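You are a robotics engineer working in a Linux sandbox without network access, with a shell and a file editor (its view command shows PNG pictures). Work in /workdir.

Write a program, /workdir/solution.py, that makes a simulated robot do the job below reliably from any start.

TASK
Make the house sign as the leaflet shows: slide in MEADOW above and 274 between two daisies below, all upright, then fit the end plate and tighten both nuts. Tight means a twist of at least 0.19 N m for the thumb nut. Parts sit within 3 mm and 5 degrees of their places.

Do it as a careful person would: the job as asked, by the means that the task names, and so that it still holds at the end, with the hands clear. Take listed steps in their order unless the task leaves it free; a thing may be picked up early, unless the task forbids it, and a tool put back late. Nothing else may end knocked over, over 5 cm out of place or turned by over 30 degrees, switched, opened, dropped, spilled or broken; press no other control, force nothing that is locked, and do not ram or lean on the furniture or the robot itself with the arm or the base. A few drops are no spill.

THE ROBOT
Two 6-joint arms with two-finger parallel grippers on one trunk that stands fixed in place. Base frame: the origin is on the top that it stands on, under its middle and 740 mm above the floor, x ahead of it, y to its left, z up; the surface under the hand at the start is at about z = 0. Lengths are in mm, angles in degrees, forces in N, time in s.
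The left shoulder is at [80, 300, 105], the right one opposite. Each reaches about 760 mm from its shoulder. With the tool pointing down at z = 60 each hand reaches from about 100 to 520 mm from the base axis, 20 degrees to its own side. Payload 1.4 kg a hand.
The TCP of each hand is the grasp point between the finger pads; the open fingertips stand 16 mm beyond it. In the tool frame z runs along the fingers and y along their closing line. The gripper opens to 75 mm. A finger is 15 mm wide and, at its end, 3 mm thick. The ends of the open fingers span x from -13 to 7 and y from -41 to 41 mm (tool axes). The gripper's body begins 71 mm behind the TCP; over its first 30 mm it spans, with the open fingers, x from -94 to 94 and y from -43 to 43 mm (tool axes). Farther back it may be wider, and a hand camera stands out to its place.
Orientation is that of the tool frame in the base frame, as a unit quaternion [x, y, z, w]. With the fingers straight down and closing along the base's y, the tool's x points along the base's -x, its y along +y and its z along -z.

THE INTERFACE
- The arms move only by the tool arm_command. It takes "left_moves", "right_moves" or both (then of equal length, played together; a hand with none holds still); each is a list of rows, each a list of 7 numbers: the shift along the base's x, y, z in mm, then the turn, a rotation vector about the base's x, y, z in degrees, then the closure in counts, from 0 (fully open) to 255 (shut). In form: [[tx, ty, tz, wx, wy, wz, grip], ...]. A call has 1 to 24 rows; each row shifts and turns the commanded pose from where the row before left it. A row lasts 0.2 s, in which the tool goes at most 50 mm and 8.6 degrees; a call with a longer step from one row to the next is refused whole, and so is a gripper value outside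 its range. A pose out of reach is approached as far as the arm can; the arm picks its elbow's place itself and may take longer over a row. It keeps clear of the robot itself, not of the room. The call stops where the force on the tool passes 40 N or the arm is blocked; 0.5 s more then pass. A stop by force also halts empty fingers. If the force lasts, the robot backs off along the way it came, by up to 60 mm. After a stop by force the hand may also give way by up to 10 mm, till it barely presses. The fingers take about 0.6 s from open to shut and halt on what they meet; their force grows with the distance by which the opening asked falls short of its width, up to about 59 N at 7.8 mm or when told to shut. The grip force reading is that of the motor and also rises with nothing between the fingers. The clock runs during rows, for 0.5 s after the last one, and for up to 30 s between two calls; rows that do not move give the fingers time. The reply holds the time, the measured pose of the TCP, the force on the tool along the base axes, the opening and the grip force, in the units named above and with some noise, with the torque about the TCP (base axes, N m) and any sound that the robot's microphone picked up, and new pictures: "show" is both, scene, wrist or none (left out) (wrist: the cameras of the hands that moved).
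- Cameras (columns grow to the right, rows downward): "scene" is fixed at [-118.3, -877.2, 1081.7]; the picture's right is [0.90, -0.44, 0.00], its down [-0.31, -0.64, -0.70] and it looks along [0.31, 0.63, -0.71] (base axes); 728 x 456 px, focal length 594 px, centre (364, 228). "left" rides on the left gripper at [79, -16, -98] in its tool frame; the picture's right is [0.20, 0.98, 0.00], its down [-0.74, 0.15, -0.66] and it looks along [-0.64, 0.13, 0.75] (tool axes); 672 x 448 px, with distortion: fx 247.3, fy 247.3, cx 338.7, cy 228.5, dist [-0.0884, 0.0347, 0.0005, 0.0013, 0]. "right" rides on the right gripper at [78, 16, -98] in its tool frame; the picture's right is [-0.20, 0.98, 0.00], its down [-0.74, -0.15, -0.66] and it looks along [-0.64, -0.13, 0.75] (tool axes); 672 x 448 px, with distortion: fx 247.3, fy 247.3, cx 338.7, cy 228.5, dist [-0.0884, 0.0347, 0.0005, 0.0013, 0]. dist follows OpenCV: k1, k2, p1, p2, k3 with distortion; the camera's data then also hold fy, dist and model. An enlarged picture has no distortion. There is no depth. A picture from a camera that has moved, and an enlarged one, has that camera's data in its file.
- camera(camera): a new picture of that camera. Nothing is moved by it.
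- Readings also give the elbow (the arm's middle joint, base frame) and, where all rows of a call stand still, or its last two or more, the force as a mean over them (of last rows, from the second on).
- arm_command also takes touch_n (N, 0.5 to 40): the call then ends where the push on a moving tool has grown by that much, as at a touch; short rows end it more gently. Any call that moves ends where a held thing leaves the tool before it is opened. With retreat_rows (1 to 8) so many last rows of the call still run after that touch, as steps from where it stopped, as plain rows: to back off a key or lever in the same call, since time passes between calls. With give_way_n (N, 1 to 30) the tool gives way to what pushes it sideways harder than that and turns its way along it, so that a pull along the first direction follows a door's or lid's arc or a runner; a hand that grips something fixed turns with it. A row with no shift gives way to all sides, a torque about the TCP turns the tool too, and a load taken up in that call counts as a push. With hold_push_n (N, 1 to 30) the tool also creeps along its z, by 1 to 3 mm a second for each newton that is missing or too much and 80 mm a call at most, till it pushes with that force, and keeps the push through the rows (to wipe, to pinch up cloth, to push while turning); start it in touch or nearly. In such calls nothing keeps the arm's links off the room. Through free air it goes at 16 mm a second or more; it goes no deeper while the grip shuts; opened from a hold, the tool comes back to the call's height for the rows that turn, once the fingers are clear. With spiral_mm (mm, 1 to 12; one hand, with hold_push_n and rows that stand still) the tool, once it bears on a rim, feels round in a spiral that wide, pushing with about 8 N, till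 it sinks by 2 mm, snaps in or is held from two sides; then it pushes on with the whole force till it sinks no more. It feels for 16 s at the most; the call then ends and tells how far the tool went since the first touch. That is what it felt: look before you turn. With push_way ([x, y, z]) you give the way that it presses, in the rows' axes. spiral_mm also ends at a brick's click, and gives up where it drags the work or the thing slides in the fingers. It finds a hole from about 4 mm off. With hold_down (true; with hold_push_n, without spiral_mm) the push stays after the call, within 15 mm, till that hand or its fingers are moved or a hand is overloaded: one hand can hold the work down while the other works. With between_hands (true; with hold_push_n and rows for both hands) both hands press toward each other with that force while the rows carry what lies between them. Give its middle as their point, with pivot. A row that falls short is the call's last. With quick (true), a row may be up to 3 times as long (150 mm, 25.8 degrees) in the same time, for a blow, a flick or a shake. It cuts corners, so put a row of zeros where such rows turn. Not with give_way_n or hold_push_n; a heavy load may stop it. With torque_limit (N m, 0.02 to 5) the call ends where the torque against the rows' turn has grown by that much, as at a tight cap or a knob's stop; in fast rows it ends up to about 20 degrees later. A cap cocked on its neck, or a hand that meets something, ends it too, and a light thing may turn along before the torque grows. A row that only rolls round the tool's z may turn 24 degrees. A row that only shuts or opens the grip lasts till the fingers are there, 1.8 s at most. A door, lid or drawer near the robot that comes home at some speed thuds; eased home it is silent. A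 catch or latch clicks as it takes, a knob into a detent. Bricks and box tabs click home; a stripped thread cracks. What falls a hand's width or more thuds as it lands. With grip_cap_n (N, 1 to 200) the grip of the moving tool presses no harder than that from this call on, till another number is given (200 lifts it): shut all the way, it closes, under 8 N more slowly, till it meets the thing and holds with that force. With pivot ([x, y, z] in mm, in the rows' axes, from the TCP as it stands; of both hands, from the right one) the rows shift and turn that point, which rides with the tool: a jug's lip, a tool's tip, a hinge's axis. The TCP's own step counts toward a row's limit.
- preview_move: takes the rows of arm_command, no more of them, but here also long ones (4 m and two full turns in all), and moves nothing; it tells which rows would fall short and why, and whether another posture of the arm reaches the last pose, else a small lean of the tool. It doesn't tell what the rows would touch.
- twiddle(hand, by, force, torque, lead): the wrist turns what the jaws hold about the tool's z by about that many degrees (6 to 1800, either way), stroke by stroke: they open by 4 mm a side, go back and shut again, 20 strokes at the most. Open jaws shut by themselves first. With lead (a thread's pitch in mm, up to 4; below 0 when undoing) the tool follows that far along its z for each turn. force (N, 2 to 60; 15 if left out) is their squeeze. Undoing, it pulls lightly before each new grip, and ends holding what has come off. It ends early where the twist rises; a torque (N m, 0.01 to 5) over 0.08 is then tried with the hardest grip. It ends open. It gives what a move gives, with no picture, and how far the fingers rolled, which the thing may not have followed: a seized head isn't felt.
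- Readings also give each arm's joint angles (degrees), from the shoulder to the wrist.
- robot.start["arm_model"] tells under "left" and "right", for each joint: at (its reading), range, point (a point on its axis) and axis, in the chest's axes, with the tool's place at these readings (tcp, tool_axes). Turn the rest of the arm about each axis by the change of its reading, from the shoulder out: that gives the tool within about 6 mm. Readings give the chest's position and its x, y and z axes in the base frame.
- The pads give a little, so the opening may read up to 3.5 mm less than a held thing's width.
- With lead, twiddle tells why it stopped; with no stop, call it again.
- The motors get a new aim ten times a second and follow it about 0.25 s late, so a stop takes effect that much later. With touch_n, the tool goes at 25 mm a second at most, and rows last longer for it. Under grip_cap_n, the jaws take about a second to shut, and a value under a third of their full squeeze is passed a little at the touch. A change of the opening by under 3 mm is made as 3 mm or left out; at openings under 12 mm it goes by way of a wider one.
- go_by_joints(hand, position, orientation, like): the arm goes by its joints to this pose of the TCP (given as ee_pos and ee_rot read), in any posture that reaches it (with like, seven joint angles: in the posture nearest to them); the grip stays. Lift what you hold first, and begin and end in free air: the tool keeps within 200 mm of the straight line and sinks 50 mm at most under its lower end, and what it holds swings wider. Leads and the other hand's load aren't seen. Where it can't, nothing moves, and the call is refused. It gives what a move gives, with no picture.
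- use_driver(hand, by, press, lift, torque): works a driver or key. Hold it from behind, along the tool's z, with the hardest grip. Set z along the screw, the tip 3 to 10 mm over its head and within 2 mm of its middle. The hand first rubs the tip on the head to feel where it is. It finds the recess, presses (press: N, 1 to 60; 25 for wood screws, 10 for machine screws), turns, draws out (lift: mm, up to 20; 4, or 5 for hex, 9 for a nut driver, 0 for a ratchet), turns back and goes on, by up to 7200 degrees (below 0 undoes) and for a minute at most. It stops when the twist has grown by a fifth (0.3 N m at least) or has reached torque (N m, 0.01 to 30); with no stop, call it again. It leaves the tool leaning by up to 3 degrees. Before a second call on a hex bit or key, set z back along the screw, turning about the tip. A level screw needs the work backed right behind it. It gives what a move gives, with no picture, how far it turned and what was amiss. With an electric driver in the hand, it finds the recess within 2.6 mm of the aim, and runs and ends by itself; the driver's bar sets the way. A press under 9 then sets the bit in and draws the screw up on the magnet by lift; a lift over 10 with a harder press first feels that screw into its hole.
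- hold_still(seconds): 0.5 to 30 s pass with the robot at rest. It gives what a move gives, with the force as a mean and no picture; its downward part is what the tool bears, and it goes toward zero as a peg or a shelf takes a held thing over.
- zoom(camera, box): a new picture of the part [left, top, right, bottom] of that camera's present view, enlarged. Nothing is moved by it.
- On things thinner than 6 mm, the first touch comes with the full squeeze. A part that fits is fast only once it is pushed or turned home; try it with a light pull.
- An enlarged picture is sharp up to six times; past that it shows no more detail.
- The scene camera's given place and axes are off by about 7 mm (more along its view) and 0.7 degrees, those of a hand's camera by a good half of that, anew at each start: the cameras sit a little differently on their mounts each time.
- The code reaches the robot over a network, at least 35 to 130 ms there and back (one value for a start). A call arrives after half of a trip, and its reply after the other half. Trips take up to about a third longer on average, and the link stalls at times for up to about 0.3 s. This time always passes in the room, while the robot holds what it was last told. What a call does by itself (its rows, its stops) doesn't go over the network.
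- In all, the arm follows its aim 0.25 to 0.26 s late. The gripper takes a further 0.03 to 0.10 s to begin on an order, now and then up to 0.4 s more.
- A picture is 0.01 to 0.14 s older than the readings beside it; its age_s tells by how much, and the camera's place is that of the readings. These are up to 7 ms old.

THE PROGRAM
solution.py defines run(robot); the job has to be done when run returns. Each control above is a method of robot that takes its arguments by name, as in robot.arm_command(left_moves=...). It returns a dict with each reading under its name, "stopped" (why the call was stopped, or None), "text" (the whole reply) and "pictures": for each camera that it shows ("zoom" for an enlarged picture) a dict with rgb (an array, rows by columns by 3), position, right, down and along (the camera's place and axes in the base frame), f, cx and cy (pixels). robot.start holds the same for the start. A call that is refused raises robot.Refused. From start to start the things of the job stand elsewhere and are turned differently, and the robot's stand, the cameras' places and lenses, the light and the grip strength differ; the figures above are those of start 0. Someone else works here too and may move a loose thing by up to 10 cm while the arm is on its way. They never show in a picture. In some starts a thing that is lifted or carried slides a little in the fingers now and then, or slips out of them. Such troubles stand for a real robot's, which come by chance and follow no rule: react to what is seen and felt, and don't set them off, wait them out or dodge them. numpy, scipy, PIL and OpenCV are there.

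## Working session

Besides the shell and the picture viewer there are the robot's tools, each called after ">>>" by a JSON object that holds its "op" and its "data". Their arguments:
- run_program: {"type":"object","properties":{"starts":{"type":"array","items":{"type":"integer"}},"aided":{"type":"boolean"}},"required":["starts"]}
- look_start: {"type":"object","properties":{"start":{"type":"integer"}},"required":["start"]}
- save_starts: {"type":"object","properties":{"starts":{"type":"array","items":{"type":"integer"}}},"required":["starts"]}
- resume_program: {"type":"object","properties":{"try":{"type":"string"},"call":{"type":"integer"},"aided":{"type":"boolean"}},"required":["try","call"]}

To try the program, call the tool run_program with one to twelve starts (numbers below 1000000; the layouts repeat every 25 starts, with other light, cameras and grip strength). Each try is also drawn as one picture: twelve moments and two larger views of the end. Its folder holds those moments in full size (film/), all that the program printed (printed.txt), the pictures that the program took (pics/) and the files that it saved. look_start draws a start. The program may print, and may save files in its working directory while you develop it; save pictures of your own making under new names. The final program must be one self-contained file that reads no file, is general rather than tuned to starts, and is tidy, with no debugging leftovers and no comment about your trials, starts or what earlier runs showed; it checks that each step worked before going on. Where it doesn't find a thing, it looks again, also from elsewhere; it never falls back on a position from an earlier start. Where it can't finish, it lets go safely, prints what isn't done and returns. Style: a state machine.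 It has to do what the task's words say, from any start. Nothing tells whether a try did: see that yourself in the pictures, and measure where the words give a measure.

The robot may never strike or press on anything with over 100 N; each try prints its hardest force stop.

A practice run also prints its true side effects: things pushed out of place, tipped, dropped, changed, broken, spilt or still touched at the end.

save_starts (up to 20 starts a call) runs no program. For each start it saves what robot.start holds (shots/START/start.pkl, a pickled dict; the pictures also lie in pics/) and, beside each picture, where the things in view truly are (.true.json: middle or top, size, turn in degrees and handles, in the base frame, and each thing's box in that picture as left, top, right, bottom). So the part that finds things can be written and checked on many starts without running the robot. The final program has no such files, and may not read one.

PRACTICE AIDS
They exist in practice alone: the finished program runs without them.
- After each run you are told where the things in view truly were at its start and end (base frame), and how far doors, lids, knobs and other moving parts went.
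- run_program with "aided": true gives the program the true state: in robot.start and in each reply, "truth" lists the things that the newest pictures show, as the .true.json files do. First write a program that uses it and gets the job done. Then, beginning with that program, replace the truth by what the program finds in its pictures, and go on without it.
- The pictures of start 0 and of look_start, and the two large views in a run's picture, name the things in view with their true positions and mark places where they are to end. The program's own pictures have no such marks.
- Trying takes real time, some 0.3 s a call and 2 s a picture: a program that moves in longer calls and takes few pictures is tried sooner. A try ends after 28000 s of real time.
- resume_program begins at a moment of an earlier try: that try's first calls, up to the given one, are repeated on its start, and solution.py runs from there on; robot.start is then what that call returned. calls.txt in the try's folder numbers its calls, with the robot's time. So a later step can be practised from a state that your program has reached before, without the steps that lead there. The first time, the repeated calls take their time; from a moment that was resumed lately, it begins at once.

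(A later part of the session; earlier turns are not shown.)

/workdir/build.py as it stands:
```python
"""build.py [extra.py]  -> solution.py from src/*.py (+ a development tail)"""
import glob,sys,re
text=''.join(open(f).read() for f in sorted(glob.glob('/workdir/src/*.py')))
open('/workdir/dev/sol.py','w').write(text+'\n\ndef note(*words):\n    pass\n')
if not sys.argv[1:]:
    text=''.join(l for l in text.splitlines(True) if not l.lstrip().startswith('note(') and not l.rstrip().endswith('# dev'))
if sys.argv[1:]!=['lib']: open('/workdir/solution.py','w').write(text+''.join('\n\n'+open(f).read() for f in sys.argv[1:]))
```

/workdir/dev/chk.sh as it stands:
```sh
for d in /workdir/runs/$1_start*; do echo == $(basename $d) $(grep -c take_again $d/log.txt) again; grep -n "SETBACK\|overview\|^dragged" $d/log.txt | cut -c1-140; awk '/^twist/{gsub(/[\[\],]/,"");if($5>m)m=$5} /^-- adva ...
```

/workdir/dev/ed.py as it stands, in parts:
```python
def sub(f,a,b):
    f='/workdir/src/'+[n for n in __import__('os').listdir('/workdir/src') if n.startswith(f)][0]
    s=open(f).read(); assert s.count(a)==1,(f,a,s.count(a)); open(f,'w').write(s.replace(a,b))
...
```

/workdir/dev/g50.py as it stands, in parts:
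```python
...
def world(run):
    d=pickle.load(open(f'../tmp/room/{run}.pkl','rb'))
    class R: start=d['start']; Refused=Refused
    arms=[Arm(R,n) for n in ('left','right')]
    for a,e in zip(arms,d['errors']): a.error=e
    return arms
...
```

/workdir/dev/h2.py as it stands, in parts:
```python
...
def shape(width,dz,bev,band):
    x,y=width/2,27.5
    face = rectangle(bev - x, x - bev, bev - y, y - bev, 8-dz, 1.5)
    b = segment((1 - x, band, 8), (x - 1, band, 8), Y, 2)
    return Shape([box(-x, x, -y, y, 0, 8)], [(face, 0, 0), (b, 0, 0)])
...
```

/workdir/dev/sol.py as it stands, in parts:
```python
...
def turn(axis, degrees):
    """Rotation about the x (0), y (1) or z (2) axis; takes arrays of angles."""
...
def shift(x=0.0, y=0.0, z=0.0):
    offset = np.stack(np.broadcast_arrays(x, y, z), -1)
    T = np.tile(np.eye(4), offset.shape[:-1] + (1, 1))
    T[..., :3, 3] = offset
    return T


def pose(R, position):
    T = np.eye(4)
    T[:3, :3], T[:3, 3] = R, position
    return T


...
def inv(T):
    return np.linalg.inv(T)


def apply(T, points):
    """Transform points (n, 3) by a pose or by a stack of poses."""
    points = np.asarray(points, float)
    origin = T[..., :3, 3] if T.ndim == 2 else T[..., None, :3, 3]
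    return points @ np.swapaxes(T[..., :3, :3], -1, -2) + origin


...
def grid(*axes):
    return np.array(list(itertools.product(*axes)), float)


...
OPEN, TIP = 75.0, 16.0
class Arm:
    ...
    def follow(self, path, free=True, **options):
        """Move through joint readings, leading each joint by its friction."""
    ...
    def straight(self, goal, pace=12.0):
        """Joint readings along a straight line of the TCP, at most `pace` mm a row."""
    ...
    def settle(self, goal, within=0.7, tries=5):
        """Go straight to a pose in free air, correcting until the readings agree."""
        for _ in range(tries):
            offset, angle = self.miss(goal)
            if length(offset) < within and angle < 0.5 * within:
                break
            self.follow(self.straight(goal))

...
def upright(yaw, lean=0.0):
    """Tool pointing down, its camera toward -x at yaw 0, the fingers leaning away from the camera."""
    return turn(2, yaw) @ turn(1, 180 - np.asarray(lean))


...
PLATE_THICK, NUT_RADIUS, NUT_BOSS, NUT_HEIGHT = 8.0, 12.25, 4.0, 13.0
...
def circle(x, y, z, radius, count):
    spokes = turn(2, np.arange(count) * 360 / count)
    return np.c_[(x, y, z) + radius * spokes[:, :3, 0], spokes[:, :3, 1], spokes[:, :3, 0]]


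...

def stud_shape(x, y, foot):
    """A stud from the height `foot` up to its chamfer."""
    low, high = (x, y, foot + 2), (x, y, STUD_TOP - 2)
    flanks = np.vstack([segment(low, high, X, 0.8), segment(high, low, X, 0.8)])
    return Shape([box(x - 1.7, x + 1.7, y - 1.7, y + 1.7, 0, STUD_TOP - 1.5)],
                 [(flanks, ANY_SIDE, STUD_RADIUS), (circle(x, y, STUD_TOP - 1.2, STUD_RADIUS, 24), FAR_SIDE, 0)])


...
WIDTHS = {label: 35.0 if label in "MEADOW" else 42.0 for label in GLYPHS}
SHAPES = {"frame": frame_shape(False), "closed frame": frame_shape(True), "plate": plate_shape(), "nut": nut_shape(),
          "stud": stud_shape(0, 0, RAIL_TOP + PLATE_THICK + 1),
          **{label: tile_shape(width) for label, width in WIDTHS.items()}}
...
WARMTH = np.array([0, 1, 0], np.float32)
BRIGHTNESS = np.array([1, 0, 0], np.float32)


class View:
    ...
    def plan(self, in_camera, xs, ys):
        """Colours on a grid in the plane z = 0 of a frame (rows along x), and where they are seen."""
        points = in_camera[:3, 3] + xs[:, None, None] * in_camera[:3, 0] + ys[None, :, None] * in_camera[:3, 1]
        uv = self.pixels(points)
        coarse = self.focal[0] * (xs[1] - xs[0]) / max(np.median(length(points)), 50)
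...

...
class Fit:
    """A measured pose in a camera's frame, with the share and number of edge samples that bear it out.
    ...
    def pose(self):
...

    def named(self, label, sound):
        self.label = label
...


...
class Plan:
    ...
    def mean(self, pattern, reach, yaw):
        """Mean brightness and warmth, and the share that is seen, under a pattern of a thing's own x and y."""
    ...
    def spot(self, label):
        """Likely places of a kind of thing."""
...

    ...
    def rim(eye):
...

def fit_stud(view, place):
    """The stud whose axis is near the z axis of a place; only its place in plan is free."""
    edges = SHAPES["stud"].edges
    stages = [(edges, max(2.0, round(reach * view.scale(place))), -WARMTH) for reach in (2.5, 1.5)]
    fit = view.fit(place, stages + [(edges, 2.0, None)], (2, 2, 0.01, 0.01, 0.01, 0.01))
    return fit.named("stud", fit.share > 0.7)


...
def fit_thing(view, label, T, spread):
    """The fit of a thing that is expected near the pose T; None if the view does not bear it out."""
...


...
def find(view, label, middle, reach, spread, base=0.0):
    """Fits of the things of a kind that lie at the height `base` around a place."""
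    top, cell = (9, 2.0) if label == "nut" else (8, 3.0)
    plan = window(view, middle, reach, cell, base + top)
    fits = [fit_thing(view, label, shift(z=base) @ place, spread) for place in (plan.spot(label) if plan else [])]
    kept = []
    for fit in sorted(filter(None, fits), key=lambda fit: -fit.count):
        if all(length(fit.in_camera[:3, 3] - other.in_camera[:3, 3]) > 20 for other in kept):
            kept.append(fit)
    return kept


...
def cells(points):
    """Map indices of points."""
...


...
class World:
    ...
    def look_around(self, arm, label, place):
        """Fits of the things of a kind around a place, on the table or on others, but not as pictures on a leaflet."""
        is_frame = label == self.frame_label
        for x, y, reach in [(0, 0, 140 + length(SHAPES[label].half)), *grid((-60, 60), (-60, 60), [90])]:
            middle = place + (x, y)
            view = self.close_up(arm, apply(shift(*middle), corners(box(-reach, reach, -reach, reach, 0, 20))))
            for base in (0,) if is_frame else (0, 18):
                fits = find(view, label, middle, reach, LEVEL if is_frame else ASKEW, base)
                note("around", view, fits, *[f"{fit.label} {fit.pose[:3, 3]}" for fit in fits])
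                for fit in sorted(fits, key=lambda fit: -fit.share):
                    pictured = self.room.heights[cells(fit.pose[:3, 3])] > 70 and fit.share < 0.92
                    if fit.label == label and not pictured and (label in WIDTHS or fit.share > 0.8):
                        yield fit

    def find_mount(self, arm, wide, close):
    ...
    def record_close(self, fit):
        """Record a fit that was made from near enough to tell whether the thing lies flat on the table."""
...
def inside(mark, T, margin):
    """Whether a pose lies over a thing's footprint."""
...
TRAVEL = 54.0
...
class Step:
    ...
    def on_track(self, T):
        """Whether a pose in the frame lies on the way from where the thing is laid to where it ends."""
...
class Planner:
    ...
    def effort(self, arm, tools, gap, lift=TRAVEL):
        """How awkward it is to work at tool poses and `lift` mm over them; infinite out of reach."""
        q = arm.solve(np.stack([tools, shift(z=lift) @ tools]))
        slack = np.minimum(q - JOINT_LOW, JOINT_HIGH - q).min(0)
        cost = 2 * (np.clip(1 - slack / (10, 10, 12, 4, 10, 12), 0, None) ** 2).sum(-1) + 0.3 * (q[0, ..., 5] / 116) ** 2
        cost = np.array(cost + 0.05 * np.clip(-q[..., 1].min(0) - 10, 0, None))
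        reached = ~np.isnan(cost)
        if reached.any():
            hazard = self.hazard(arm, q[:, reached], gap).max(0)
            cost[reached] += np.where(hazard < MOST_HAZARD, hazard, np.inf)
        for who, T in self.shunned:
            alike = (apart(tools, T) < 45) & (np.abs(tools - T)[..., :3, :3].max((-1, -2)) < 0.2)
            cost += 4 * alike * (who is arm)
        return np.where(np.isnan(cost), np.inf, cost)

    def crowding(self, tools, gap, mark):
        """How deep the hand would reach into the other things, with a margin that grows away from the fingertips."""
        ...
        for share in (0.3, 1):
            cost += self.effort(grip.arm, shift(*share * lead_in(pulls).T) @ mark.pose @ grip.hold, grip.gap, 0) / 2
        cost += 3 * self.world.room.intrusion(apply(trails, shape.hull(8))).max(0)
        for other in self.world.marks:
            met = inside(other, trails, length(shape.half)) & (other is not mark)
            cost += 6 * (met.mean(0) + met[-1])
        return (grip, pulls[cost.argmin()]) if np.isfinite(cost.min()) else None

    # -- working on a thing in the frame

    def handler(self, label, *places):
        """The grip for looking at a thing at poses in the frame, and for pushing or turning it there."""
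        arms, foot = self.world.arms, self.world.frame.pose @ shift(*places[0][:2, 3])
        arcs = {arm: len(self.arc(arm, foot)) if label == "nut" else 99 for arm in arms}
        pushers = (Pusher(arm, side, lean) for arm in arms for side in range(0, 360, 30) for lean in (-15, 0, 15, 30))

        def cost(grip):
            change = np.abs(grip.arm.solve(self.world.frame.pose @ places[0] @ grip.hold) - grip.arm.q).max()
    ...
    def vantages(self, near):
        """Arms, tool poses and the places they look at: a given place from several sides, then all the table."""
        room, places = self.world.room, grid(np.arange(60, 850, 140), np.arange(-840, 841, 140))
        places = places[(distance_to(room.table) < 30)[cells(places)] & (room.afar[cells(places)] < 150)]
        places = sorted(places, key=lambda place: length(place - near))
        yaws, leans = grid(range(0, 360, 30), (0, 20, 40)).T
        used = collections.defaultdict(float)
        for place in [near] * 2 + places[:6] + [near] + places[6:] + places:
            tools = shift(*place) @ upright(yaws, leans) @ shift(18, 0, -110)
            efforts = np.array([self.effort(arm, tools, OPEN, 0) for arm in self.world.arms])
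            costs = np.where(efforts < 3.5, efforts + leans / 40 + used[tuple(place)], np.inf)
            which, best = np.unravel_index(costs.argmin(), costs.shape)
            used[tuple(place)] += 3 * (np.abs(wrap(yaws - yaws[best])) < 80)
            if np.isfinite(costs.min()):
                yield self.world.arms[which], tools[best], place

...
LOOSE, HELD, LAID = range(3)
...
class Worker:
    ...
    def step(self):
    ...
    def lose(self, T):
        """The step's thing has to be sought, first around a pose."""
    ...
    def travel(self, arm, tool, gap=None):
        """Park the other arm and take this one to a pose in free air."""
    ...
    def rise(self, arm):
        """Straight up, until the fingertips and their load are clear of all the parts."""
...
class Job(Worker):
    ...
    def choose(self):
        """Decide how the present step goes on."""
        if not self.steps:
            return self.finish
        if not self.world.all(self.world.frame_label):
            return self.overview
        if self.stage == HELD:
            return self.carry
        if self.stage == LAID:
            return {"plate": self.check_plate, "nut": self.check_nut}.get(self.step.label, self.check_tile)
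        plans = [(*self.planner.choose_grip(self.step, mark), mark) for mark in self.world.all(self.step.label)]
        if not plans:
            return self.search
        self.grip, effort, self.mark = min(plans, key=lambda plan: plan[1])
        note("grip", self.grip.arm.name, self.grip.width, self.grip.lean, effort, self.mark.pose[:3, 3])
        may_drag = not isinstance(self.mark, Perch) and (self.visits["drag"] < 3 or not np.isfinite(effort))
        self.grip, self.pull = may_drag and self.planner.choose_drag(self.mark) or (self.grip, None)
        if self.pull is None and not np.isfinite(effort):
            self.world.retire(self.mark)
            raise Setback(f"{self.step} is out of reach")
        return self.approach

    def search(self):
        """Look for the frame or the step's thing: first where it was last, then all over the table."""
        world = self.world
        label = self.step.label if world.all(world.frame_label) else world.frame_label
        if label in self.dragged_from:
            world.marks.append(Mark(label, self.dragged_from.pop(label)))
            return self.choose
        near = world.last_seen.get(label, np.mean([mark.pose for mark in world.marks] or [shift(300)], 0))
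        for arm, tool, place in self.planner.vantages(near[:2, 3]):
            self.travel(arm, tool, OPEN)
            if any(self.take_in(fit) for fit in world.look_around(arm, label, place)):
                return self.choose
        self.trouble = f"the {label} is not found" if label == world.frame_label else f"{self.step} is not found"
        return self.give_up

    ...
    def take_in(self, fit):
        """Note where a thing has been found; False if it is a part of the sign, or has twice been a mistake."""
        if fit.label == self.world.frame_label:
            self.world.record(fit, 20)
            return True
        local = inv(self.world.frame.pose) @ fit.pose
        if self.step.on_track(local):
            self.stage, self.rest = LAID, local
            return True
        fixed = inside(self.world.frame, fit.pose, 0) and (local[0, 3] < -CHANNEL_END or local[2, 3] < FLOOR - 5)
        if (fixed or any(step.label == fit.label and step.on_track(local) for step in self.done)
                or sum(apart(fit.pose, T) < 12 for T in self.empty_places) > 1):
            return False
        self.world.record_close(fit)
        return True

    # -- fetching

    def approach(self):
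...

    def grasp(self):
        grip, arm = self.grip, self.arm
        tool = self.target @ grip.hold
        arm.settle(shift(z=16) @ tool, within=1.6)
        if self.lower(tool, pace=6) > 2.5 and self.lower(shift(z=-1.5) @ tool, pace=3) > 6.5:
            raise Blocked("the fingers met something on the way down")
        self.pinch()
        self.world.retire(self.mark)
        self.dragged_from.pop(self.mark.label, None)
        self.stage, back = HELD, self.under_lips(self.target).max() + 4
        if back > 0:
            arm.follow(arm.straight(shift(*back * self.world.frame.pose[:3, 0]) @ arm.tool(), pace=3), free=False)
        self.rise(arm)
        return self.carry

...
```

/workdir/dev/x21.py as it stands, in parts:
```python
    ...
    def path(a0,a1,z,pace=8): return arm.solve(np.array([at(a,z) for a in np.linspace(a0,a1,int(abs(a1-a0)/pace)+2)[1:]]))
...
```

```bash
cd /workdir; cp -r src tmp/src_v8; cat dev/ed.py; cat > /tmp/e1.py <<'E'
import sys; sys.path.insert(0,'/workdir/dev')
from ed import sub
sub('c','''def stud_shape(''','''NUT_BODIES = [np.vstack([circle(0, 0, z, radius, 24)[:, :3] for z in heights])
              for radius, heights in ((8, (0, NUT_BOSS)), (NUT_RADIUS, (NUT_BOSS, NUT_HEIGHT)))]
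ON_RIM = shift(z=NUT_RADIUS) @ turn(1, -90) @ shift(z=-(NUT_BOSS + NUT_HEIGHT) / 2)


def stud_shape(''')
sub('d','''BRIGHTNESS = np.array([1, 0, 0], np.float32)
''','''BRIGHTNESS = np.array([1, 0, 0], np.float32)
BRASSINESS = np.array([0, 0.5, 1], np.float32)
''')
sub('e','''def fit_stud(''','''def fit_standing_nut(view, place):
    """A nut that stands on its rim, told from a flat one by its silhouette; the pose has x toward its boss."""
    middle, up = place[:3, 3] + 10 * place[:3, 2], place[:3, 2]
    across, steps = pose(Rotation.align_vectors([middle], [Z])[0].as_matrix(), middle), np.arange(-32, 32.1, 0.5)
    colour, seen = view.plan(across, steps, steps)

    def likeness(T):
        outline = np.zeros((81, 81), np.float32)
        for body in NUT_BODIES:
            cv2.fillConvexPoly(outline, cv2.convexHull(np.int32(320 + 16 * apply(inv(across) @ T, body)[:, 1::-1])), 1, shift=3)
        return cv2.matchTemplate(colour @ BRASSINESS, cv2.GaussianBlur(outline, (0, 0), 1.5), cv2.TM_CCOEFF_NORMED)
    places = place @ turn(2, np.arange(0, 360, 15))
    scores = np.array([likeness(T @ ON_RIM) for T in places])
    which, *cell = np.unravel_index(scores.argmax(), scores.shape)
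    ray, reverse = apply(across, [(*(np.array(cell) / 2 - 12), 0)])[0], scores[which - len(places) // 2]
    fit = Fit(view.eye, shift(*ray * (middle @ up) / (ray @ up) - middle) @ places[which], share=scores.max())
    clear = fit.share > max(0.9, likeness(place).max() + 0.08, reverse.max() + 0.015)
    return fit.named("standing nut", clear and seen[24:-24, 24:-24].mean() > 0.95)


def fit_stud(''')
sub('e','''    fits = [fit_thing(view, label, shift(z=base) @ place, spread) for place in (plan.spot(label) if plan else [])]
    kept = []
''','''    places = [shift(z=base) @ place for place in (plan.spot(label) if plan else [])]
    fits, kept = [fit_thing(view, label, place, spread) for place in places], []
    if label == "nut" and not base:
        fits += [fit_standing_nut(view, inv(view.camera) @ place) for place in places]
''')
sub('f','''                    pictured = self.room.heights[cells(fit.pose[:3, 3])] > 70 and fit.share < 0.92
                    if fit.label == label and not pictured and (label in WIDTHS or fit.share > 0.8):
                        yield fit
''','''                    height = self.room.heights[cells(fit.pose[:3, 3])]
                    if fit.label == label and (height < 70 or fit.share > 0.92) and (label in WIDTHS or fit.share > 0.8):
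                        yield fit
                    elif fit.label == "standing nut" and height < 70 and not inside(self.frame, fit.pose, 0):
                        yield fit
''')
sub('g','''        cost = np.array(cost + 0.05 * np.clip(-q[..., 1].min(0) - 10, 0, None))
''','''        folded, stretched = np.clip(-10 - q[..., 1].min(0), 0, None), np.clip(42 - q[..., 2].min(0), 0, None)
        cost = np.array(cost + 0.05 * folded + (stretched / 6) ** 2)
''')
sub('g','''    # -- working on a thing in the frame
''','''    def toppling(self, T):
        """An arm, and the poses of its shut fingers before and after they push over a nut that stands on its rim."""
        yaws, leans = grid(range(0, 360, 30), (0, 15, 30)).T
        tools = T @ shift([[-20], [14]], 0, NUT_HEIGHT + 4) @ upright(yaws, leans) @ shift(-2, 0, -TIP)
        costs = np.array([self.effort(arm, tools, 0).max(0) for arm in self.world.arms])
        costs += self.crowding(tools, 0, None).max(0) + leans / 15
        which, best = np.unravel_index(costs.argmin(), costs.shape)
        return self.world.arms[which], *tools[:, best]

    # -- working on a thing in the frame
''')
sub('g','''        yaws, leans = grid(range(0, 360, 30), (0, 20, 40)).T
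        used = collections.defaultdict(float)''','''        yaws, leans, distances = grid(range(0, 360, 30), (0, 20, 40), (110, 220)).T
        used = collections.defaultdict(float)''')
sub('g','''@ shift(18, 0, -110)
''','''@ shift(18, 0, -distances)
''')
sub('g','''efforts + leans / 40 + used[tuple(place)], np.inf)''','''efforts + leans / 40 + distances / 25 + used[tuple(place)], np.inf)''')
sub('i','''        may_drag = not isinstance(self.mark, Perch) and (self.visits["drag"] < 3 or not np.isfinite(effort))
''','''        may_drag = not isinstance(self.mark, Perch) and self.visits["drag"] < 3 or not np.isfinite(effort)
''')
sub('i','''            if any(self.take_in(fit) for fit in world.look_around(arm, label, place)):
                return self.choose
''','''            for fit in world.look_around(arm, label, place):
                if self.take_in(fit):
                    return self.choose if fit.label == label else self.topple
''')
sub('i','''        if self.step.on_track(local):
            self.stage, self.rest = LAID, local
            return True
''','''        if self.step.on_track(local):
            self.stage, self.rest = LAID, local
            return True
''')
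sub('i','''            return False
        self.world.record_close(fit)
        return True
''','''            return False
        self.target = fit.pose
        if fit.label in SHAPES:
            self.world.record_close(fit)
        return True
''')
sub('i','''    def grasp(self):
''','''    def topple(self):
        """Push over a nut that stands on its rim, so that it falls on its boss."""
        arm, before, after = self.planner.toppling(self.target)
        self.empty_places.append(self.target)
        self.lose(self.target @ shift(18))
        self.travel(arm, shift(z=TRAVEL - NUT_HEIGHT) @ before, 0)
        arm.settle(shift(z=12) @ before, within=1.5)
        arm.settle(before, within=1.5, tries=2)
        arm.follow(arm.straight(after, pace=3), free=False)
        self.rise(arm)
        return self.search

    def grasp(self):
''')
E
python /tmp/e1.py; python build.py lib; cd dev; cat off4.py | head -40; ls ../tmp/room
```

```text
def sub(f,a,b):
    f='/workdir/src/'+[n for n in __import__('os').listdir('/workdir/src') if n.startswith(f)][0]
    s=open(f).read(); assert s.count(a)==1,(f,a,s.count(a)); open(f,'w').write(s.replace(a,b))
def between(f,a,b,new):
    f='/workdir/src/'+[n for n in __import__('os').listdir('/workdir/src') if n.startswith(f)][0]
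    s=open(f).read(); assert s.count(a)==1,(f,a,s.count(a)); i=s.index(a); j=s.index(b,i); open(f,'w').write(s[:i]+new+s[j:])
"""offline: whole plans; args: footing shift + layout numbers, or 'real' + room names"""
from off import *
import sol,rv
sol.note=lambda *a: out.append('<'+' '.join(x if isinstance(x,str) else str(np.round(x).astype(int)) for x in a[1:])+'>') if a[0]=='touch' and a[3]<12 else None
def clr(p,a,T,gap):
    o=[x for x in p.world.arms if x is not a][0]; q=a.solve(T)
    return -99 if np.isnan(q).any() else clearance(a,a.chain(q),o.chain(p.parks[o]),gap).min()
def wayrisk(p,a,T,gap,start):
    a.q=start
    try: path=p.way(a,a.solve(T),gap,NO_LOAD); return p.hazard(a,path,gap).max()-p.hazard(a,path[[0,-1]],gap).max()
    except Blocked: return 99
for n in sys.argv[2:] or range(25):
    out=[]; t=time.time()
    if sys.argv[1]=='real':
        job,w,views,d=rv.load_room(n); w.draw_map(views,()); p=job.planner; del views
        for a in w.arms: p.parks[a]=lookout(a,max([k for k in range(-10,51,10) if p.hazard(a,lookout(a,k),OPEN)<3.5] or [0])); out.append(f'{p.parks[a][0]:.0f}')
    else:
        job,w,p=make(int(n))
        for a in w.arms: a.error[24]=float(sys.argv[1])
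    for k,st in enumerate(job.steps):
        if not w.all(st.label): continue
        (g,e),m=min(((p.choose_grip(st,m),m) for m in w.all(st.label)),key=lambda x:x[0][1]); d=p.choose_drag(m); g=d[0] if d else g
        c=clr(p,g.arm,np.stack([m.pose@g.hold,hover(m.pose)@g.hold]),g.gap); r=wayrisk(p,g.arm,hover(m.pose)@g.hold,g.gap,p.parks[g.arm]) if c>-99 else 0
        if e>8 or c<11 or d or r>2: out.append(f'{st.label}:{e:.0f}(c{c:.0f} l{g.lean} w{r:.0f}'+(f' pull {d[1][:2]}->{p.choose_grip(st,Mark(m.label,shift(*d[1])@m.pose))[1]:.0f})' if d else ')'))
        w.retire(m)
        if k in(0,6):
            pl=[st.laid,*shift((PUSH_TO,st.laid[0,3]+WIDTHS[st.label]/2+7),st.laid[1,3],FLOOR)]; h=p.handler(st.label,*pl); c=clr(p,h.arm,w.frame.pose@np.array(pl)@h.hold,0)
            if c<15 or p.at_frame(h,np.array(pl)).max()>2: out.append(f'push{k} c{c:.0f} e{p.at_frame(h,np.array(pl)).max():.1f} {h.arm.name[0]} yaw{wrap(yaw_of(h.hold)-180):.0f} l{h.lean}')
    for st in job.steps[-2:]:
        h=p.handler('nut',st.final); A=p.arc(h.arm,w.frame.pose@shift(*st.laid[:2,3]))
        if len(A)<20 or h.lean or tilt_of(A[0])<179: out.append(f'arc {h.arm.name[0]}{len(A)*ARC_STEP:.0f}/l{180-tilt_of(A[0]) if len(A) else -1:.0f} look l{h.lean}')
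    print(n,*out,f'{time.time()-t:.0f}s',flush=True)
022_start18.pkl
022_start2.pkl
024_start0.pkl
024_start12.pkl
024_start5.pkl
026_start101.pkl
026_start103.pkl
026_start104.pkl
026_start106.pkl
026_start107.pkl
026_start108.pkl
027_start1.pkl
027_start3.pkl
027_start4.pkl
027_start6.pkl
027_start7.pkl
029_start1.pkl
029_start11.pkl
029_start4.pkl
029_start6.pkl
029_start7.pkl
031_start10.pkl
031_start26.pkl
031_start36.pkl
031_start8.pkl
031_start9.pkl
032_start13.pkl
032_start14.pkl
032_start15.pkl
032_start16.pkl
032_start9.pkl
033_start13.pkl
033_start17.pkl
033_start19.pkl
033_start20.pkl
033_start21.pkl
034_start12.pkl
034_start22.pkl
034_start23.pkl
034_start24.pkl
034_start25.pkl
035_start29.pkl
035_start35.pkl
035_start45.pkl
035_start50.pkl
035_start62.pkl
```

```bash
cd /workdir/dev; (python off4.py real 035_start29 035_start35 034_start12 > /tmp/o1.txt 2>&1 &  python off4.py real 035_start45 035_start62 033_start20 > /tmp/o2.txt 2>&1; wait); cat /tmp/o1.txt /tmp/o2.txt; grep -h "^touch.* [0-9.]* [0-9]\.\|^touch.* 1[0-9]\.[0-9]* " ../runs/035_start{29,35,45}/log.txt | head -20
```

```text
035_start29 50 -50 push6 c14 e0.8 l yaw60 l-15 <left 0 1 42 21 -102 [-7  5] 51> <left 75 3 62 32 1 [-9  3] 39> daisy:inf(c-99 l0 w0 pull [-98.1 -69.1]->4) arc r120/l30 look l30 24s
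035_start35 50 -50 <left 0 2 30 29 90 [-5  7] 47> <left 75 5 52 37 -90 [-8  5] 41> 7:inf(c-99 l0 w0 pull [-146.8  -63.5]->1) arc l105/l0 look l0 26s
034_start12 10 10 <left 0 2 -23 41 97 [ 1 -6] 35> <left 75 4 -5 48 -101 [ 2 -5] 24> O:inf(c259 l0 w0 pull [-59.2   9.6]->8) <right 75 12 7 46 -111 [ 12 -14] 15> 7:inf(c-99 l0 w0 pull [-73.7 207.3]->10) 4:6(c9 l-30 w0) <left 0 2 -14 56 -90 [-5 -9] 22> <left 75 5 -7 58 -90 [-13 -19] 22> daisy:inf(c245 l0 w0 pull [-186.4   72.6]->5) 37s
035_start45 50 -10 <left 0 1 23 40 -43 [ 5 -2] 22> <left 75 3 36 44 29 [ 5 -1] 22> A:inf(c-99 l0 w0 pull [-73.9 -30.7]->4) <left 0 2 -2 45 102 [-6 -6] 26> <left 75 4 -2 52 51 [-6 -6] 24> <right 0 1 29 34 -99 [-2 -9] 40> <right 75 3 36 42 -91 [-1 -9] 36> 4:inf(c-99 l0 w0 pull [-87.8 -47.8]->4) 37s
035_start62 10 10 <left 0 2 -21 41 97 [ 1 -5] 34> <left 75 4 -22 48 101 [ 1 -5] 23> O:inf(c260 l0 w0 pull [-135.8   34.2]->5) <right 75 9 4 46 -110 [ 13 -11] 15> 7:inf(c-99 l0 w0 pull [-89.8 200.8]->7) 4:8(c7 l-30 w0) <left 0 2 -34 56 90 [-7 -7] 22> <left 75 6 -7 59 -90 [-13 -19] 21> daisy:inf(c235 l0 w0 pull [-178.    91.2]->5) 35s
033_start20 50 -50 <left 0 1 9 38 -96 [ 4 -3] 37> <left 75 3 37 44 31 [ 5 -1] 22> A:inf(c-99 l0 w0 pull [-73.6 -31.2]->4) <left 0 2 14 44 -62 [-4 -8] 28> <left 75 4 -1 53 52 [-6 -7] 23> <right 0 1 32 35 -90 [-2 -9] 43> <right 75 4 25 48 -41 [-3 -9] 22> 4:inf(c-99 l0 w0 pull [-84.9 -52.8]->4) 31s
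touch left 0 0.89 40.28 19.60 -106.25 [-7.1  5.6] 50.50
touch left 75.00 2.92 21.00 30.94 -0.37 [-4.8  7.6] 41.51
touch left 0 2.10 48.36 28.44 -90.04 [-7.2  5.3] 48.18
touch left 75.00 4.47 52.33 36.10 -90.03 [-7.6  5. ] 42.04
touch left 0 1.33 24.59 39.12 -41.18 [ 5.1 -1.8] 24.48
touch left 75.00 3.31 38.10 42.80 25.68 [ 5.5 -0.6] 22.19
touch left 0 1.61 -1.17 44.26 101.58 [-6.4 -6.5] 27.02
touch left 75.00 3.48 -25.37 45.96 -36.40 [-8.7 -3.7] 22.53
touch right 0 1.30 29.95 31.75 -105.62 [-1.9 -8.8] 39.31
touch right 75.00 3.49 25.20 47.38 -39.89 [-2.7 -8.6] 22.44
```

```bash
cd /workdir; echo '{"state":"035_start62/state_410.pkl"}' > dev/cfg.json; python build.py dev/tail.py
```

```text
(no output)
```

>>> {"op": "resume_program", "data": {"try": "035_start62", "call": 410}}

```text
start 62: the program crashed; ended at 1614 s after 623 calls; force stops 0; side effects: sign daisy0 is still touched; picture: runs/038_start62/film.png
truly, at the start (base frame, mm): slate sign frame middle [401.0, 136.0, 19.0], turned 84.0 degrees; letter m tile middle [213.0, 79.0, 4.0], turned 95.0 degrees; letter e tile middle [632.0, 69.0, 4.0], turned -33.0 degrees; letter a tile middle [633.0, -87.0, 4.0], turned 91.0 degrees; letter d tile middle [352.0, -97.0, 4.0], turned 130.0 degrees; letter o tile middle [742.0, 140.0, 4.0], turned -119.0 degrees; letter w tile middle [128.0, -47.0, 4.0], turned 152.0 degrees; daisy tile middle [757.0, 14.0, 4.0], turned -79.0 degrees; number two tile middle [79.0, 110.0, 4.0], turned 56.0 degrees; number seven tile middle [722.0, -302.0, 4.0], turned 116.0 degrees; number four tile middle [138.0, -210.0, 4.0], turned 65.0 degrees; daisy tile middle [218.0, -20.0, 4.0], turned 147.0 degrees; end plate middle [390.0, -192.0, 10.0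], turned -89.0 degrees; thumb nut middle [543.0, -172.0, 7.0], turned -128.0 degrees; thumb nut middle [263.0, -190.0, 7.0], turned 142.0 degrees; leaflet middle [433.0, -350.0, 133.0], turned 179.0 degrees
truly, at the end (base frame, mm): slate sign frame middle [378.0, 147.0, 19.0], turned 81.0 degrees; letter m tile middle [333.0, 65.0, 18.0], turned 81.0 degrees; letter e tile middle [338.0, 99.0, 18.0], turned 81.0 degrees; letter a tile middle [343.0, 134.0, 18.0], turned 81.0 degrees; letter d tile middle [348.0, 168.0, 18.0], turned 81.0 degrees; letter o tile middle [354.0, 202.0, 18.0], turned 81.0 degrees; letter w tile middle [359.0, 237.0, 18.0], turned 81.0 degrees; daisy tile middle [334.0, 348.0, 198.0], turned 100.0 degrees; number two tile middle [409.0, 130.0, 18.0], turned 82.0 degrees; number seven tile middle [416.0, 171.0, 18.0], turned 82.0 degrees; number four tile middle [422.0, 212.0, 18.0], turned 82.0 degrees; daisy tile middle [403.0, 88.0, 18.0], turned 82.0 degrees; end plate middle [351.0, -114.0, 10.0], turned -58.0 degrees; thumb nut middle [486.0, -45.0, 7.0], turned -126.0 degrees; thumb nut middle [260.0, -186.0, 7.0], turned 144.0 degrees; leaflet middle [396.0, -336.0, 133.0], turned -175.0 degrees
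Traceback (most recent call last):
  File "solution.py", line 2429, in run
    experiment(job) if "experiment" in globals() else job.run(job.choose)
                                                      ~~~~~~~^^^^^^^^^^^^
  File "solution.py", line 1961, in run
    state = state()
  File "solution.py", line 2350, in give_up
    self.carry()
    ~~~~~~~~~~^^
  File "solution.py", line 2133, in carry
    in_frame, self.target = self.planner.choose_place(self.step, self.grip)
                            ~~~~~~~~~~~~~~~~~~~~~~~~~^^^^^^^^^^^^^^^^^^^^^^
  File "solution.py", line 1598, in choose_place
    direct = np.array([self.laying(step, choice)[0] for choice in choices])
                       ~~~~~~~~~~~^^^^^^^^^^^^^^
  File "solution.py", line 1566, in laying
    cost = self.at_frame(grip, places)
  File "solution.py", line 1557, in at_frame
    cost = self.effort(grip.arm, self.world.frame.pose @ tools, min(grip.gap, grip.width + 12), TRAVEL - FLOOR) + grip.cost
                                 ^^^^^^^^^^^^^^^^
  File "solution.py", line 1275, in frame
    return self.all(self.frame_label)[0]
           ~~~~~~~~~~~~~~~~~~~~~~~~~~^^^
IndexError: list index out of range
```

```bash
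cd /workdir; head -60 runs/038_start62/log.txt | cut -c1-160; bash dev/chk.sh 038
```

```text
-- choose 7 #410 0s
grip left 55.00 -30 inf [ 725.6 -306.2    0. ]
touch left 0 inf 165.80 23.49 -110.17 [-12.6  12.2] 46.20
touch left 75.00 inf 165.80 23.49 -110.17 [-12.6  12.2] 46.20
touch right 0 inf 165.80 23.49 -110.17 [-12.6  12.2] 46.20
touch right 75.00 10.29 7.82 46.29 -107.87 [ 12.6 -12.8] 17.62
-- approach 7 #410 4s
measure v001 1.00/142
at [ 0.7  0.1  0.8  0.   0.  -0.3]
-- drag 7 #415 10s
pressed [-71.1 186.9  -0. ] [2.4 0.7 3.4] 1.27 [-0.7, -0.6, 0.5] 46.29
dragged [ 0.3  2.2 -5.2] 0.61 [-1.0, -0.6, 0.1]
-- choose 7 #420 15s
grip right 42.00 41 7.48 [ 652.1 -117.2    0. ]
-- approach 7 #420 18s
measure v002 None
SETBACK the 7 tile is not seen where it was
-- recover 7 #422 21s
-- choose 7 #423 21s
-- search 7 #423 21s
-- choose 7 #423 21s
grip left 55.00 -30 inf [ 725.3 -305.6    0. ]
touch left 0 inf 165.49 23.49 -110.17 [-12.6  12.2] 46.20
touch left 75.00 inf 165.49 23.49 -110.17 [-12.6  12.2] 46.20
touch right 0 inf 165.49 23.49 -110.17 [-12.6  12.2] 46.20
touch right 75.00 12.02 10.12 47.88 -102.44 [  9.1 -15.1] 21.36
-- approach 7 #423 26s
measure v003 1.00/142
at [-1.5 -1.9  0.4  0.   0.  -0.6]
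-- drag 7 #426 30s
pressed [-70.7 165.5  -0. ] [3.6 1.3 3.8] 2.03 [0.2, -0.6, 0.1] 47.88
dragged [ 5.8 -9.7 -6. ] 1.97 [1.5, -1.8, -0.4]
-- choose 7 #434 40s
grip right 42.00 41 11.43 [ 659.2 -151.5    0. ]
touch left 0 2.01 -28.02 54.03 -92.20 [7.3 5.3] 22.14
touch left 75.00 5.08 -21.88 58.34 -90.00 [13.  13.8] 21.23
touch right 0 1.09 14.13 25.41 -109.96 [1.8 8.8] 44.47
touch right 75.00 3.22 18.91 33.19 -106.16 [1.  8.9] 37.03
-- approach 7 #434 49s
measure v004 None
SETBACK the 7 tile is not seen where it was
-- recover 7 #436 57s
-- choose 7 #436 57s
-- search 7 #436 57s
-- choose 7 #436 57s
grip left 55.00 -30 inf [ 727.7 -306.1    0. ]
touch left 0 inf 164.91 23.49 -110.17 [-12.6  12.2] 46.20
touch left 75.00 inf 164.91 23.49 -110.17 [-12.6  12.2] 46.20
touch right 0 inf 164.91 23.49 -110.17 [-12.6  12.2] 46.20
touch right 75.00 15.51 5.77 47.00 -108.14 [  8.6 -12.5] 16.33
-- approach 7 #436 61s
measure v005 1.00/142
at [ 0.3  0.4 -1.   0.   0.   0. ]
-- drag 7 #439 68s
SETBACK the right arm stopped: stopped in row 6 (right hand): the arm was blocked; the commanded pose is now the measured one
-- recover 7 #445 75s
-- choose 7 #446 75s
grip left 55.00 -30 inf [ 727.5 -306.     0. ]
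touch left 0 inf 164.95 23.49 -110.17 [-12.6  12.2] 46.20
touch left 75.00 inf 164.95 23.49 -110.17 [-12.6  12.2] 46.20
== 038_start62 0 again
12:dragged [ 0.3  2.2 -5.2] 0.61 [-1.0, -0.6, 0.1]
17:SETBACK the 7 tile is not seen where it was
32:dragged [ 5.8 -9.7 -6. ] 1.97 [1.5, -1.8, -0.4]
41:SETBACK the 7 tile is not seen where it was
55:SETBACK the right arm stopped: stopped in row 6 (right hand): the arm was blocked; the commanded pose is now the measured one
68:dragged [ 10.9 -13.6   1.4] 3.75 [-2.9, -2.1, 2.7]
84:dragged [12.  -0.2  2.5] 3.52 [2.1, 0.6, 2.8]
96:SETBACK the right arm stopped: stopped in row 1 (right hand): the held thing left the tool; the commanded pose is now the measured one
209:dragged [ 8.7 -1.8  8.8] 4.38 [6.4, -3.9, -1.7]
214:SETBACK the daisy tile is not seen where it was
229:dragged [ 5.8 -2.1  2.6] 2.87 [2.1, 0.6, -0.4]
241:dragged [13.  -4.3  2.7] 4.38 [2.1, -0.5, 2.4]
255:SETBACK the place on the table is taken
276:SETBACK the frame is not seen where it was
279:-- overview daisy #666 405s
280:overview
```

```bash
cd /workdir; sed -n '55,112p' runs/038_start62/log.txt | grep -v "^touch.* inf " | cut -c1-150; echo ...; sed -n '195,300p' runs/038_start62/log.txt | grep -v "^touch.* inf \|^around" | cut -c1-150; tail -5 runs/038_start62/log.txt
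```

```text
SETBACK the right arm stopped: stopped in row 6 (right hand): the arm was blocked; the commanded pose is now the measured one
-- recover 7 #445 75s
-- choose 7 #446 75s
grip left 55.00 -30 inf [ 727.5 -306.     0. ]
touch right 75.00 15.21 -13.07 58.04 43.77 [ -0.4 -18.2] 4.42
-- approach 7 #446 80s
measure v006 1.00/142
at [-1.8 -1.3  1.2  0.   0.   0. ]
-- drag 7 #450 87s
pressed [-78.6 205.5  -0. ] [4.8 1.6 5.2] 2.45 [3.6, 0.0, 0.7] 58.04
dragged [ 10.9 -13.6   1.4] 3.75 [-2.9, -2.1, 2.7]
-- choose 7 #458 98s
grip right 42.00 41 12.88 [ 656.9 -116.8    0. ]
-- approach 7 #458 100s
measure v007 None 1.00/142
-- choose 7 #460 103s
grip left 55.00 -30 inf [ 669.4 -128.6    0. ]
touch left 0 1.95 -27.30 52.07 -94.81 [9.  0.7] 22.11
touch left 75.00 4.60 -52.51 58.12 89.99 [13.  -3.6] 21.44
touch right 0 1.21 18.16 28.83 -107.66 [5.8 6.9] 41.55
touch right 75.00 3.38 11.51 37.86 101.58 [6.5 6.2] 35.11
-- approach 7 #460 112s
measure v008 0.97/138
at [ 3.  -0.9 -0.5  0.   0.   0.5]
-- drag 7 #462 118s
pressed [-79.   61.4  -0. ] [7.  4.2 2.3] 2.88 [2.6, 1.1, 3.7] 28.83
dragged [12.  -0.2  2.5] 3.52 [2.1, 0.6, 2.8]
-- choose 7 #467 124s
grip right 42.00 41 7.42 [593.3 -69.3   0. ]
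-- approach 7 #467 125s
measure v009 1.00/142
at [-10.9  -2.8  -0.2   0.    0.   -1.2]
-- grasp 7 #470 129s
lowered [-0.2  1.5  3.8] 0.47 [-0.2, -0.4, 0.5]
lowered [-0.1 -0.6  1.7] 0.07 [-0.3, 0.7, 0.5]
gap 40.80 42.00
-- carry 7 #475 133s
to False [250.  50.   0.] 90.00
SETBACK the right arm stopped: stopped in row 1 (right hand): the held thing left the tool; the commanded pose is now the measured one
-- recover 7 #476 135s
-- choose 7 #478 136s
-- search 7 #478 136s
around v010
around v011
around v012
around v013
around v014
around v015
around v016
around v017
around v018
around v019
around v020 1.00/142 7 [591.5 -77.5   1.1]
-- choose 7 #490 146s
grip right 55.00 41 16.10 [591.5 -77.5   0. ]
...
frame v037 0.94/268 [-0.7 -0.2 -0.2  0.2  0.1 -0.2]
inspect v038 0.99/78 [ 70.2 -33.   14.4  -0.    0.    0.4] left 0
-- advance 4 #603 287s
-- choose daisy #603 287s
grip left 55.00 -30 inf [760.8  13.9   0. ]
touch left 0 2.15 -32.59 55.83 89.35 [-6.4 -7.8] 22.00
touch left 75.00 5.37 -7.10 58.20 -90.01 [-12.8 -19.5] 21.36
-- approach daisy #603 291s
measure v039 1.00/142
at [ 0.2 -1.5 -0.1  0.   0.  -0.2]
-- drag daisy #605 295s
pressed [-180.4   86.4   -0. ] [ 2.6 -0.3  2.7] 1.10 [-1.6, 1.7, 0.3] 55.83
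dragged [ 8.7 -1.8  8.8] 4.38 [6.4, -3.9, -1.7]
-- choose daisy #613 304s
grip left 42.00 30 4.58 [585.2  98.4   0. ]
-- approach daisy #613 305s
measure v040 None
SETBACK the daisy tile is not seen where it was
-- recover daisy #616 309s
-- choose daisy #618 310s
-- search daisy #618 310s
-- choose daisy #618 310s
grip left 55.00 -30 inf [759.4  13.5   0. ]
touch left 0 2.06 -10.25 55.61 -89.86 [-3.2 -8.4] 22.46
touch left 75.00 5.22 -6.98 57.79 -90.00 [-13.  -19.5] 21.77
-- approach daisy #618 314s
measure v041 None 1.00/142
at [-11.3 -12.6  -0.2   0.    0.   -5.3]
-- drag daisy #620 319s
pressed [-133.7   41.5   -0. ] [ 3.3 -0.9  1.3] 1.50 [1.2, -0.8, 1.0] 55.61
dragged [ 5.8 -2.1  2.6] 2.87 [2.1, 0.6, -0.4]
-- choose daisy #625 325s
grip left 42.00 41 21.52 [613.7  62.5   0. ]
touch left 0 0.80 -22.11 16.77 109.31 [-4.2 -8. ] 52.24
touch left 75.00 2.83 -10.72 28.69 0.72 [-2.5 -8.6] 46.65
touch right 0 1.44 27.69 35.95 100.35 [ 3.4 -8.3] 37.72
touch right 75.00 3.54 41.89 42.60 -102.35 [ 5.3 -7.2] 28.36
-- approach daisy #625 339s
measure v042 None 1.00/142
at [ 7.9 15.1 -0.3  0.   0.  -5.2]
-- drag daisy #628 348s
pressed [-92.6  37.6  -0. ] [ 3.5 -2.4  3.9] 1.80 [-5.8, 2.3, 1.2] 16.77
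dragged [13.  -4.3  2.7] 4.38 [2.1, -0.5, 2.4]
-- choose daisy #633 354s
grip left 55.00 -15 3.60 [546.4  91.9   0. ]
-- approach daisy #633 356s
measure v043 1.00/142
at [-1.2  8.2 -0.3  0.   0.   0.8]
-- grasp daisy #637 362s
lowered [-0.3  0.3  0.3] 0.06 [3.1, -0.3, 3.7]
gap 54.00 55.00
-- carry daisy #641 366s
to False [250.  50.   0.] 90.00
-- put_down daisy #643 374s
hold v044 0.99/101 [ 0.2  0.5 -0.6 -0.1 -0.3  0.1]
lowered [-3.3  1.5  6.8] 0.92 [-1.9, 0.4, 3.8]
SETBACK the place on the table is taken
-- recover daisy #647 379s
-- choose daisy #649 382s
-- carry daisy #649 382s
to False [225. -50.   0.] 30.00
-- put_down daisy #650 387s
hold v045 0.99/101 [ 0.   0.   0.   0.2 -0.1 -0. ]
lowered [ 0.5 -0.4  1.5] 0.12 [-0.6, 0.1, 1.5]
-- choose daisy #656 392s
grip left 42.00 15 0.30 [225.5 -50.3   0. ]
-- approach daisy #656 393s
measure v046 1.00/142
at [ 0.1 -1.   0.4  0.   0.   0.2]
-- grasp daisy #658 396s
lowered [0.  0.4 0.4] 0.33 [-0.5, 0.2, 1.1]
gap 40.80 42.00
-- carry daisy #662 399s
to True [130.9 -33.2  14.4] 0.00
-- lay_tile daisy #663 402s
hold v047 0.99/94 [-0.4  0.4 -0.4 -0.6 -0.  -0.3]
frame v048 None None
SETBACK the frame is not seen where it was
-- recover daisy #665 404s
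-- choose daisy #666 405s
-- overview daisy #666 405s
overview
-- search daisy #706 471s
around v300
around v301
around v302
around v303
-- give_up daisy #1033 1334s
```

View /workdir/runs/038_start62/film.png

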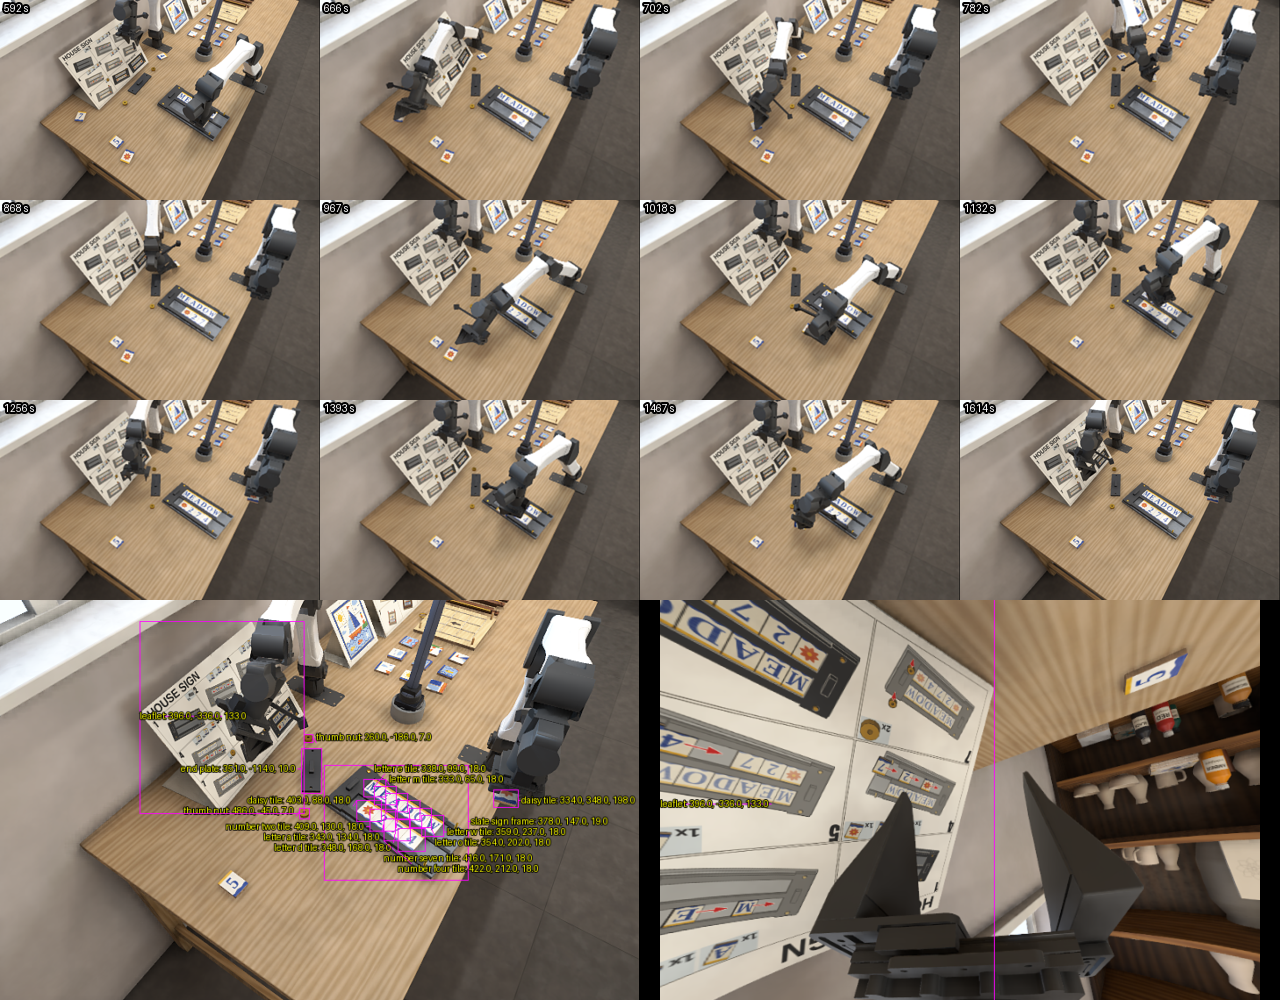

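```bash
cd /workdir; ls runs/038_start62/film; python - <<'E'
import cv2,glob,numpy as np
f=sorted(glob.glob('runs/038_start62/film/*.png')); ims=[cv2.imread(f[i]) for i in (1,2,5,6)]; print(ims[0].shape)
h,w=ims[0].shape[:2]
ims=[cv2.resize(i[int(h*.05):int(h*.85),int(w*.15):int(w*.8)],None,fx=700/(w*.65),fy=700/(w*.65),interpolation=cv2.INTER_CUBIC) for i in ims]
cv2.imwrite('tmp/m.png',np.vstack([np.hstack(ims[:2]),np.hstack(ims[2:])]))
E
```

```text
00_592s.png
01_666s.png
02_702s.png
03_782s.png
04_868s.png
05_967s.png
06_1018s.png
07_1132s.png
08_1256s.png
09_1393s.png
10_1467s.png
11_1614s.png
(400, 640, 3)
```

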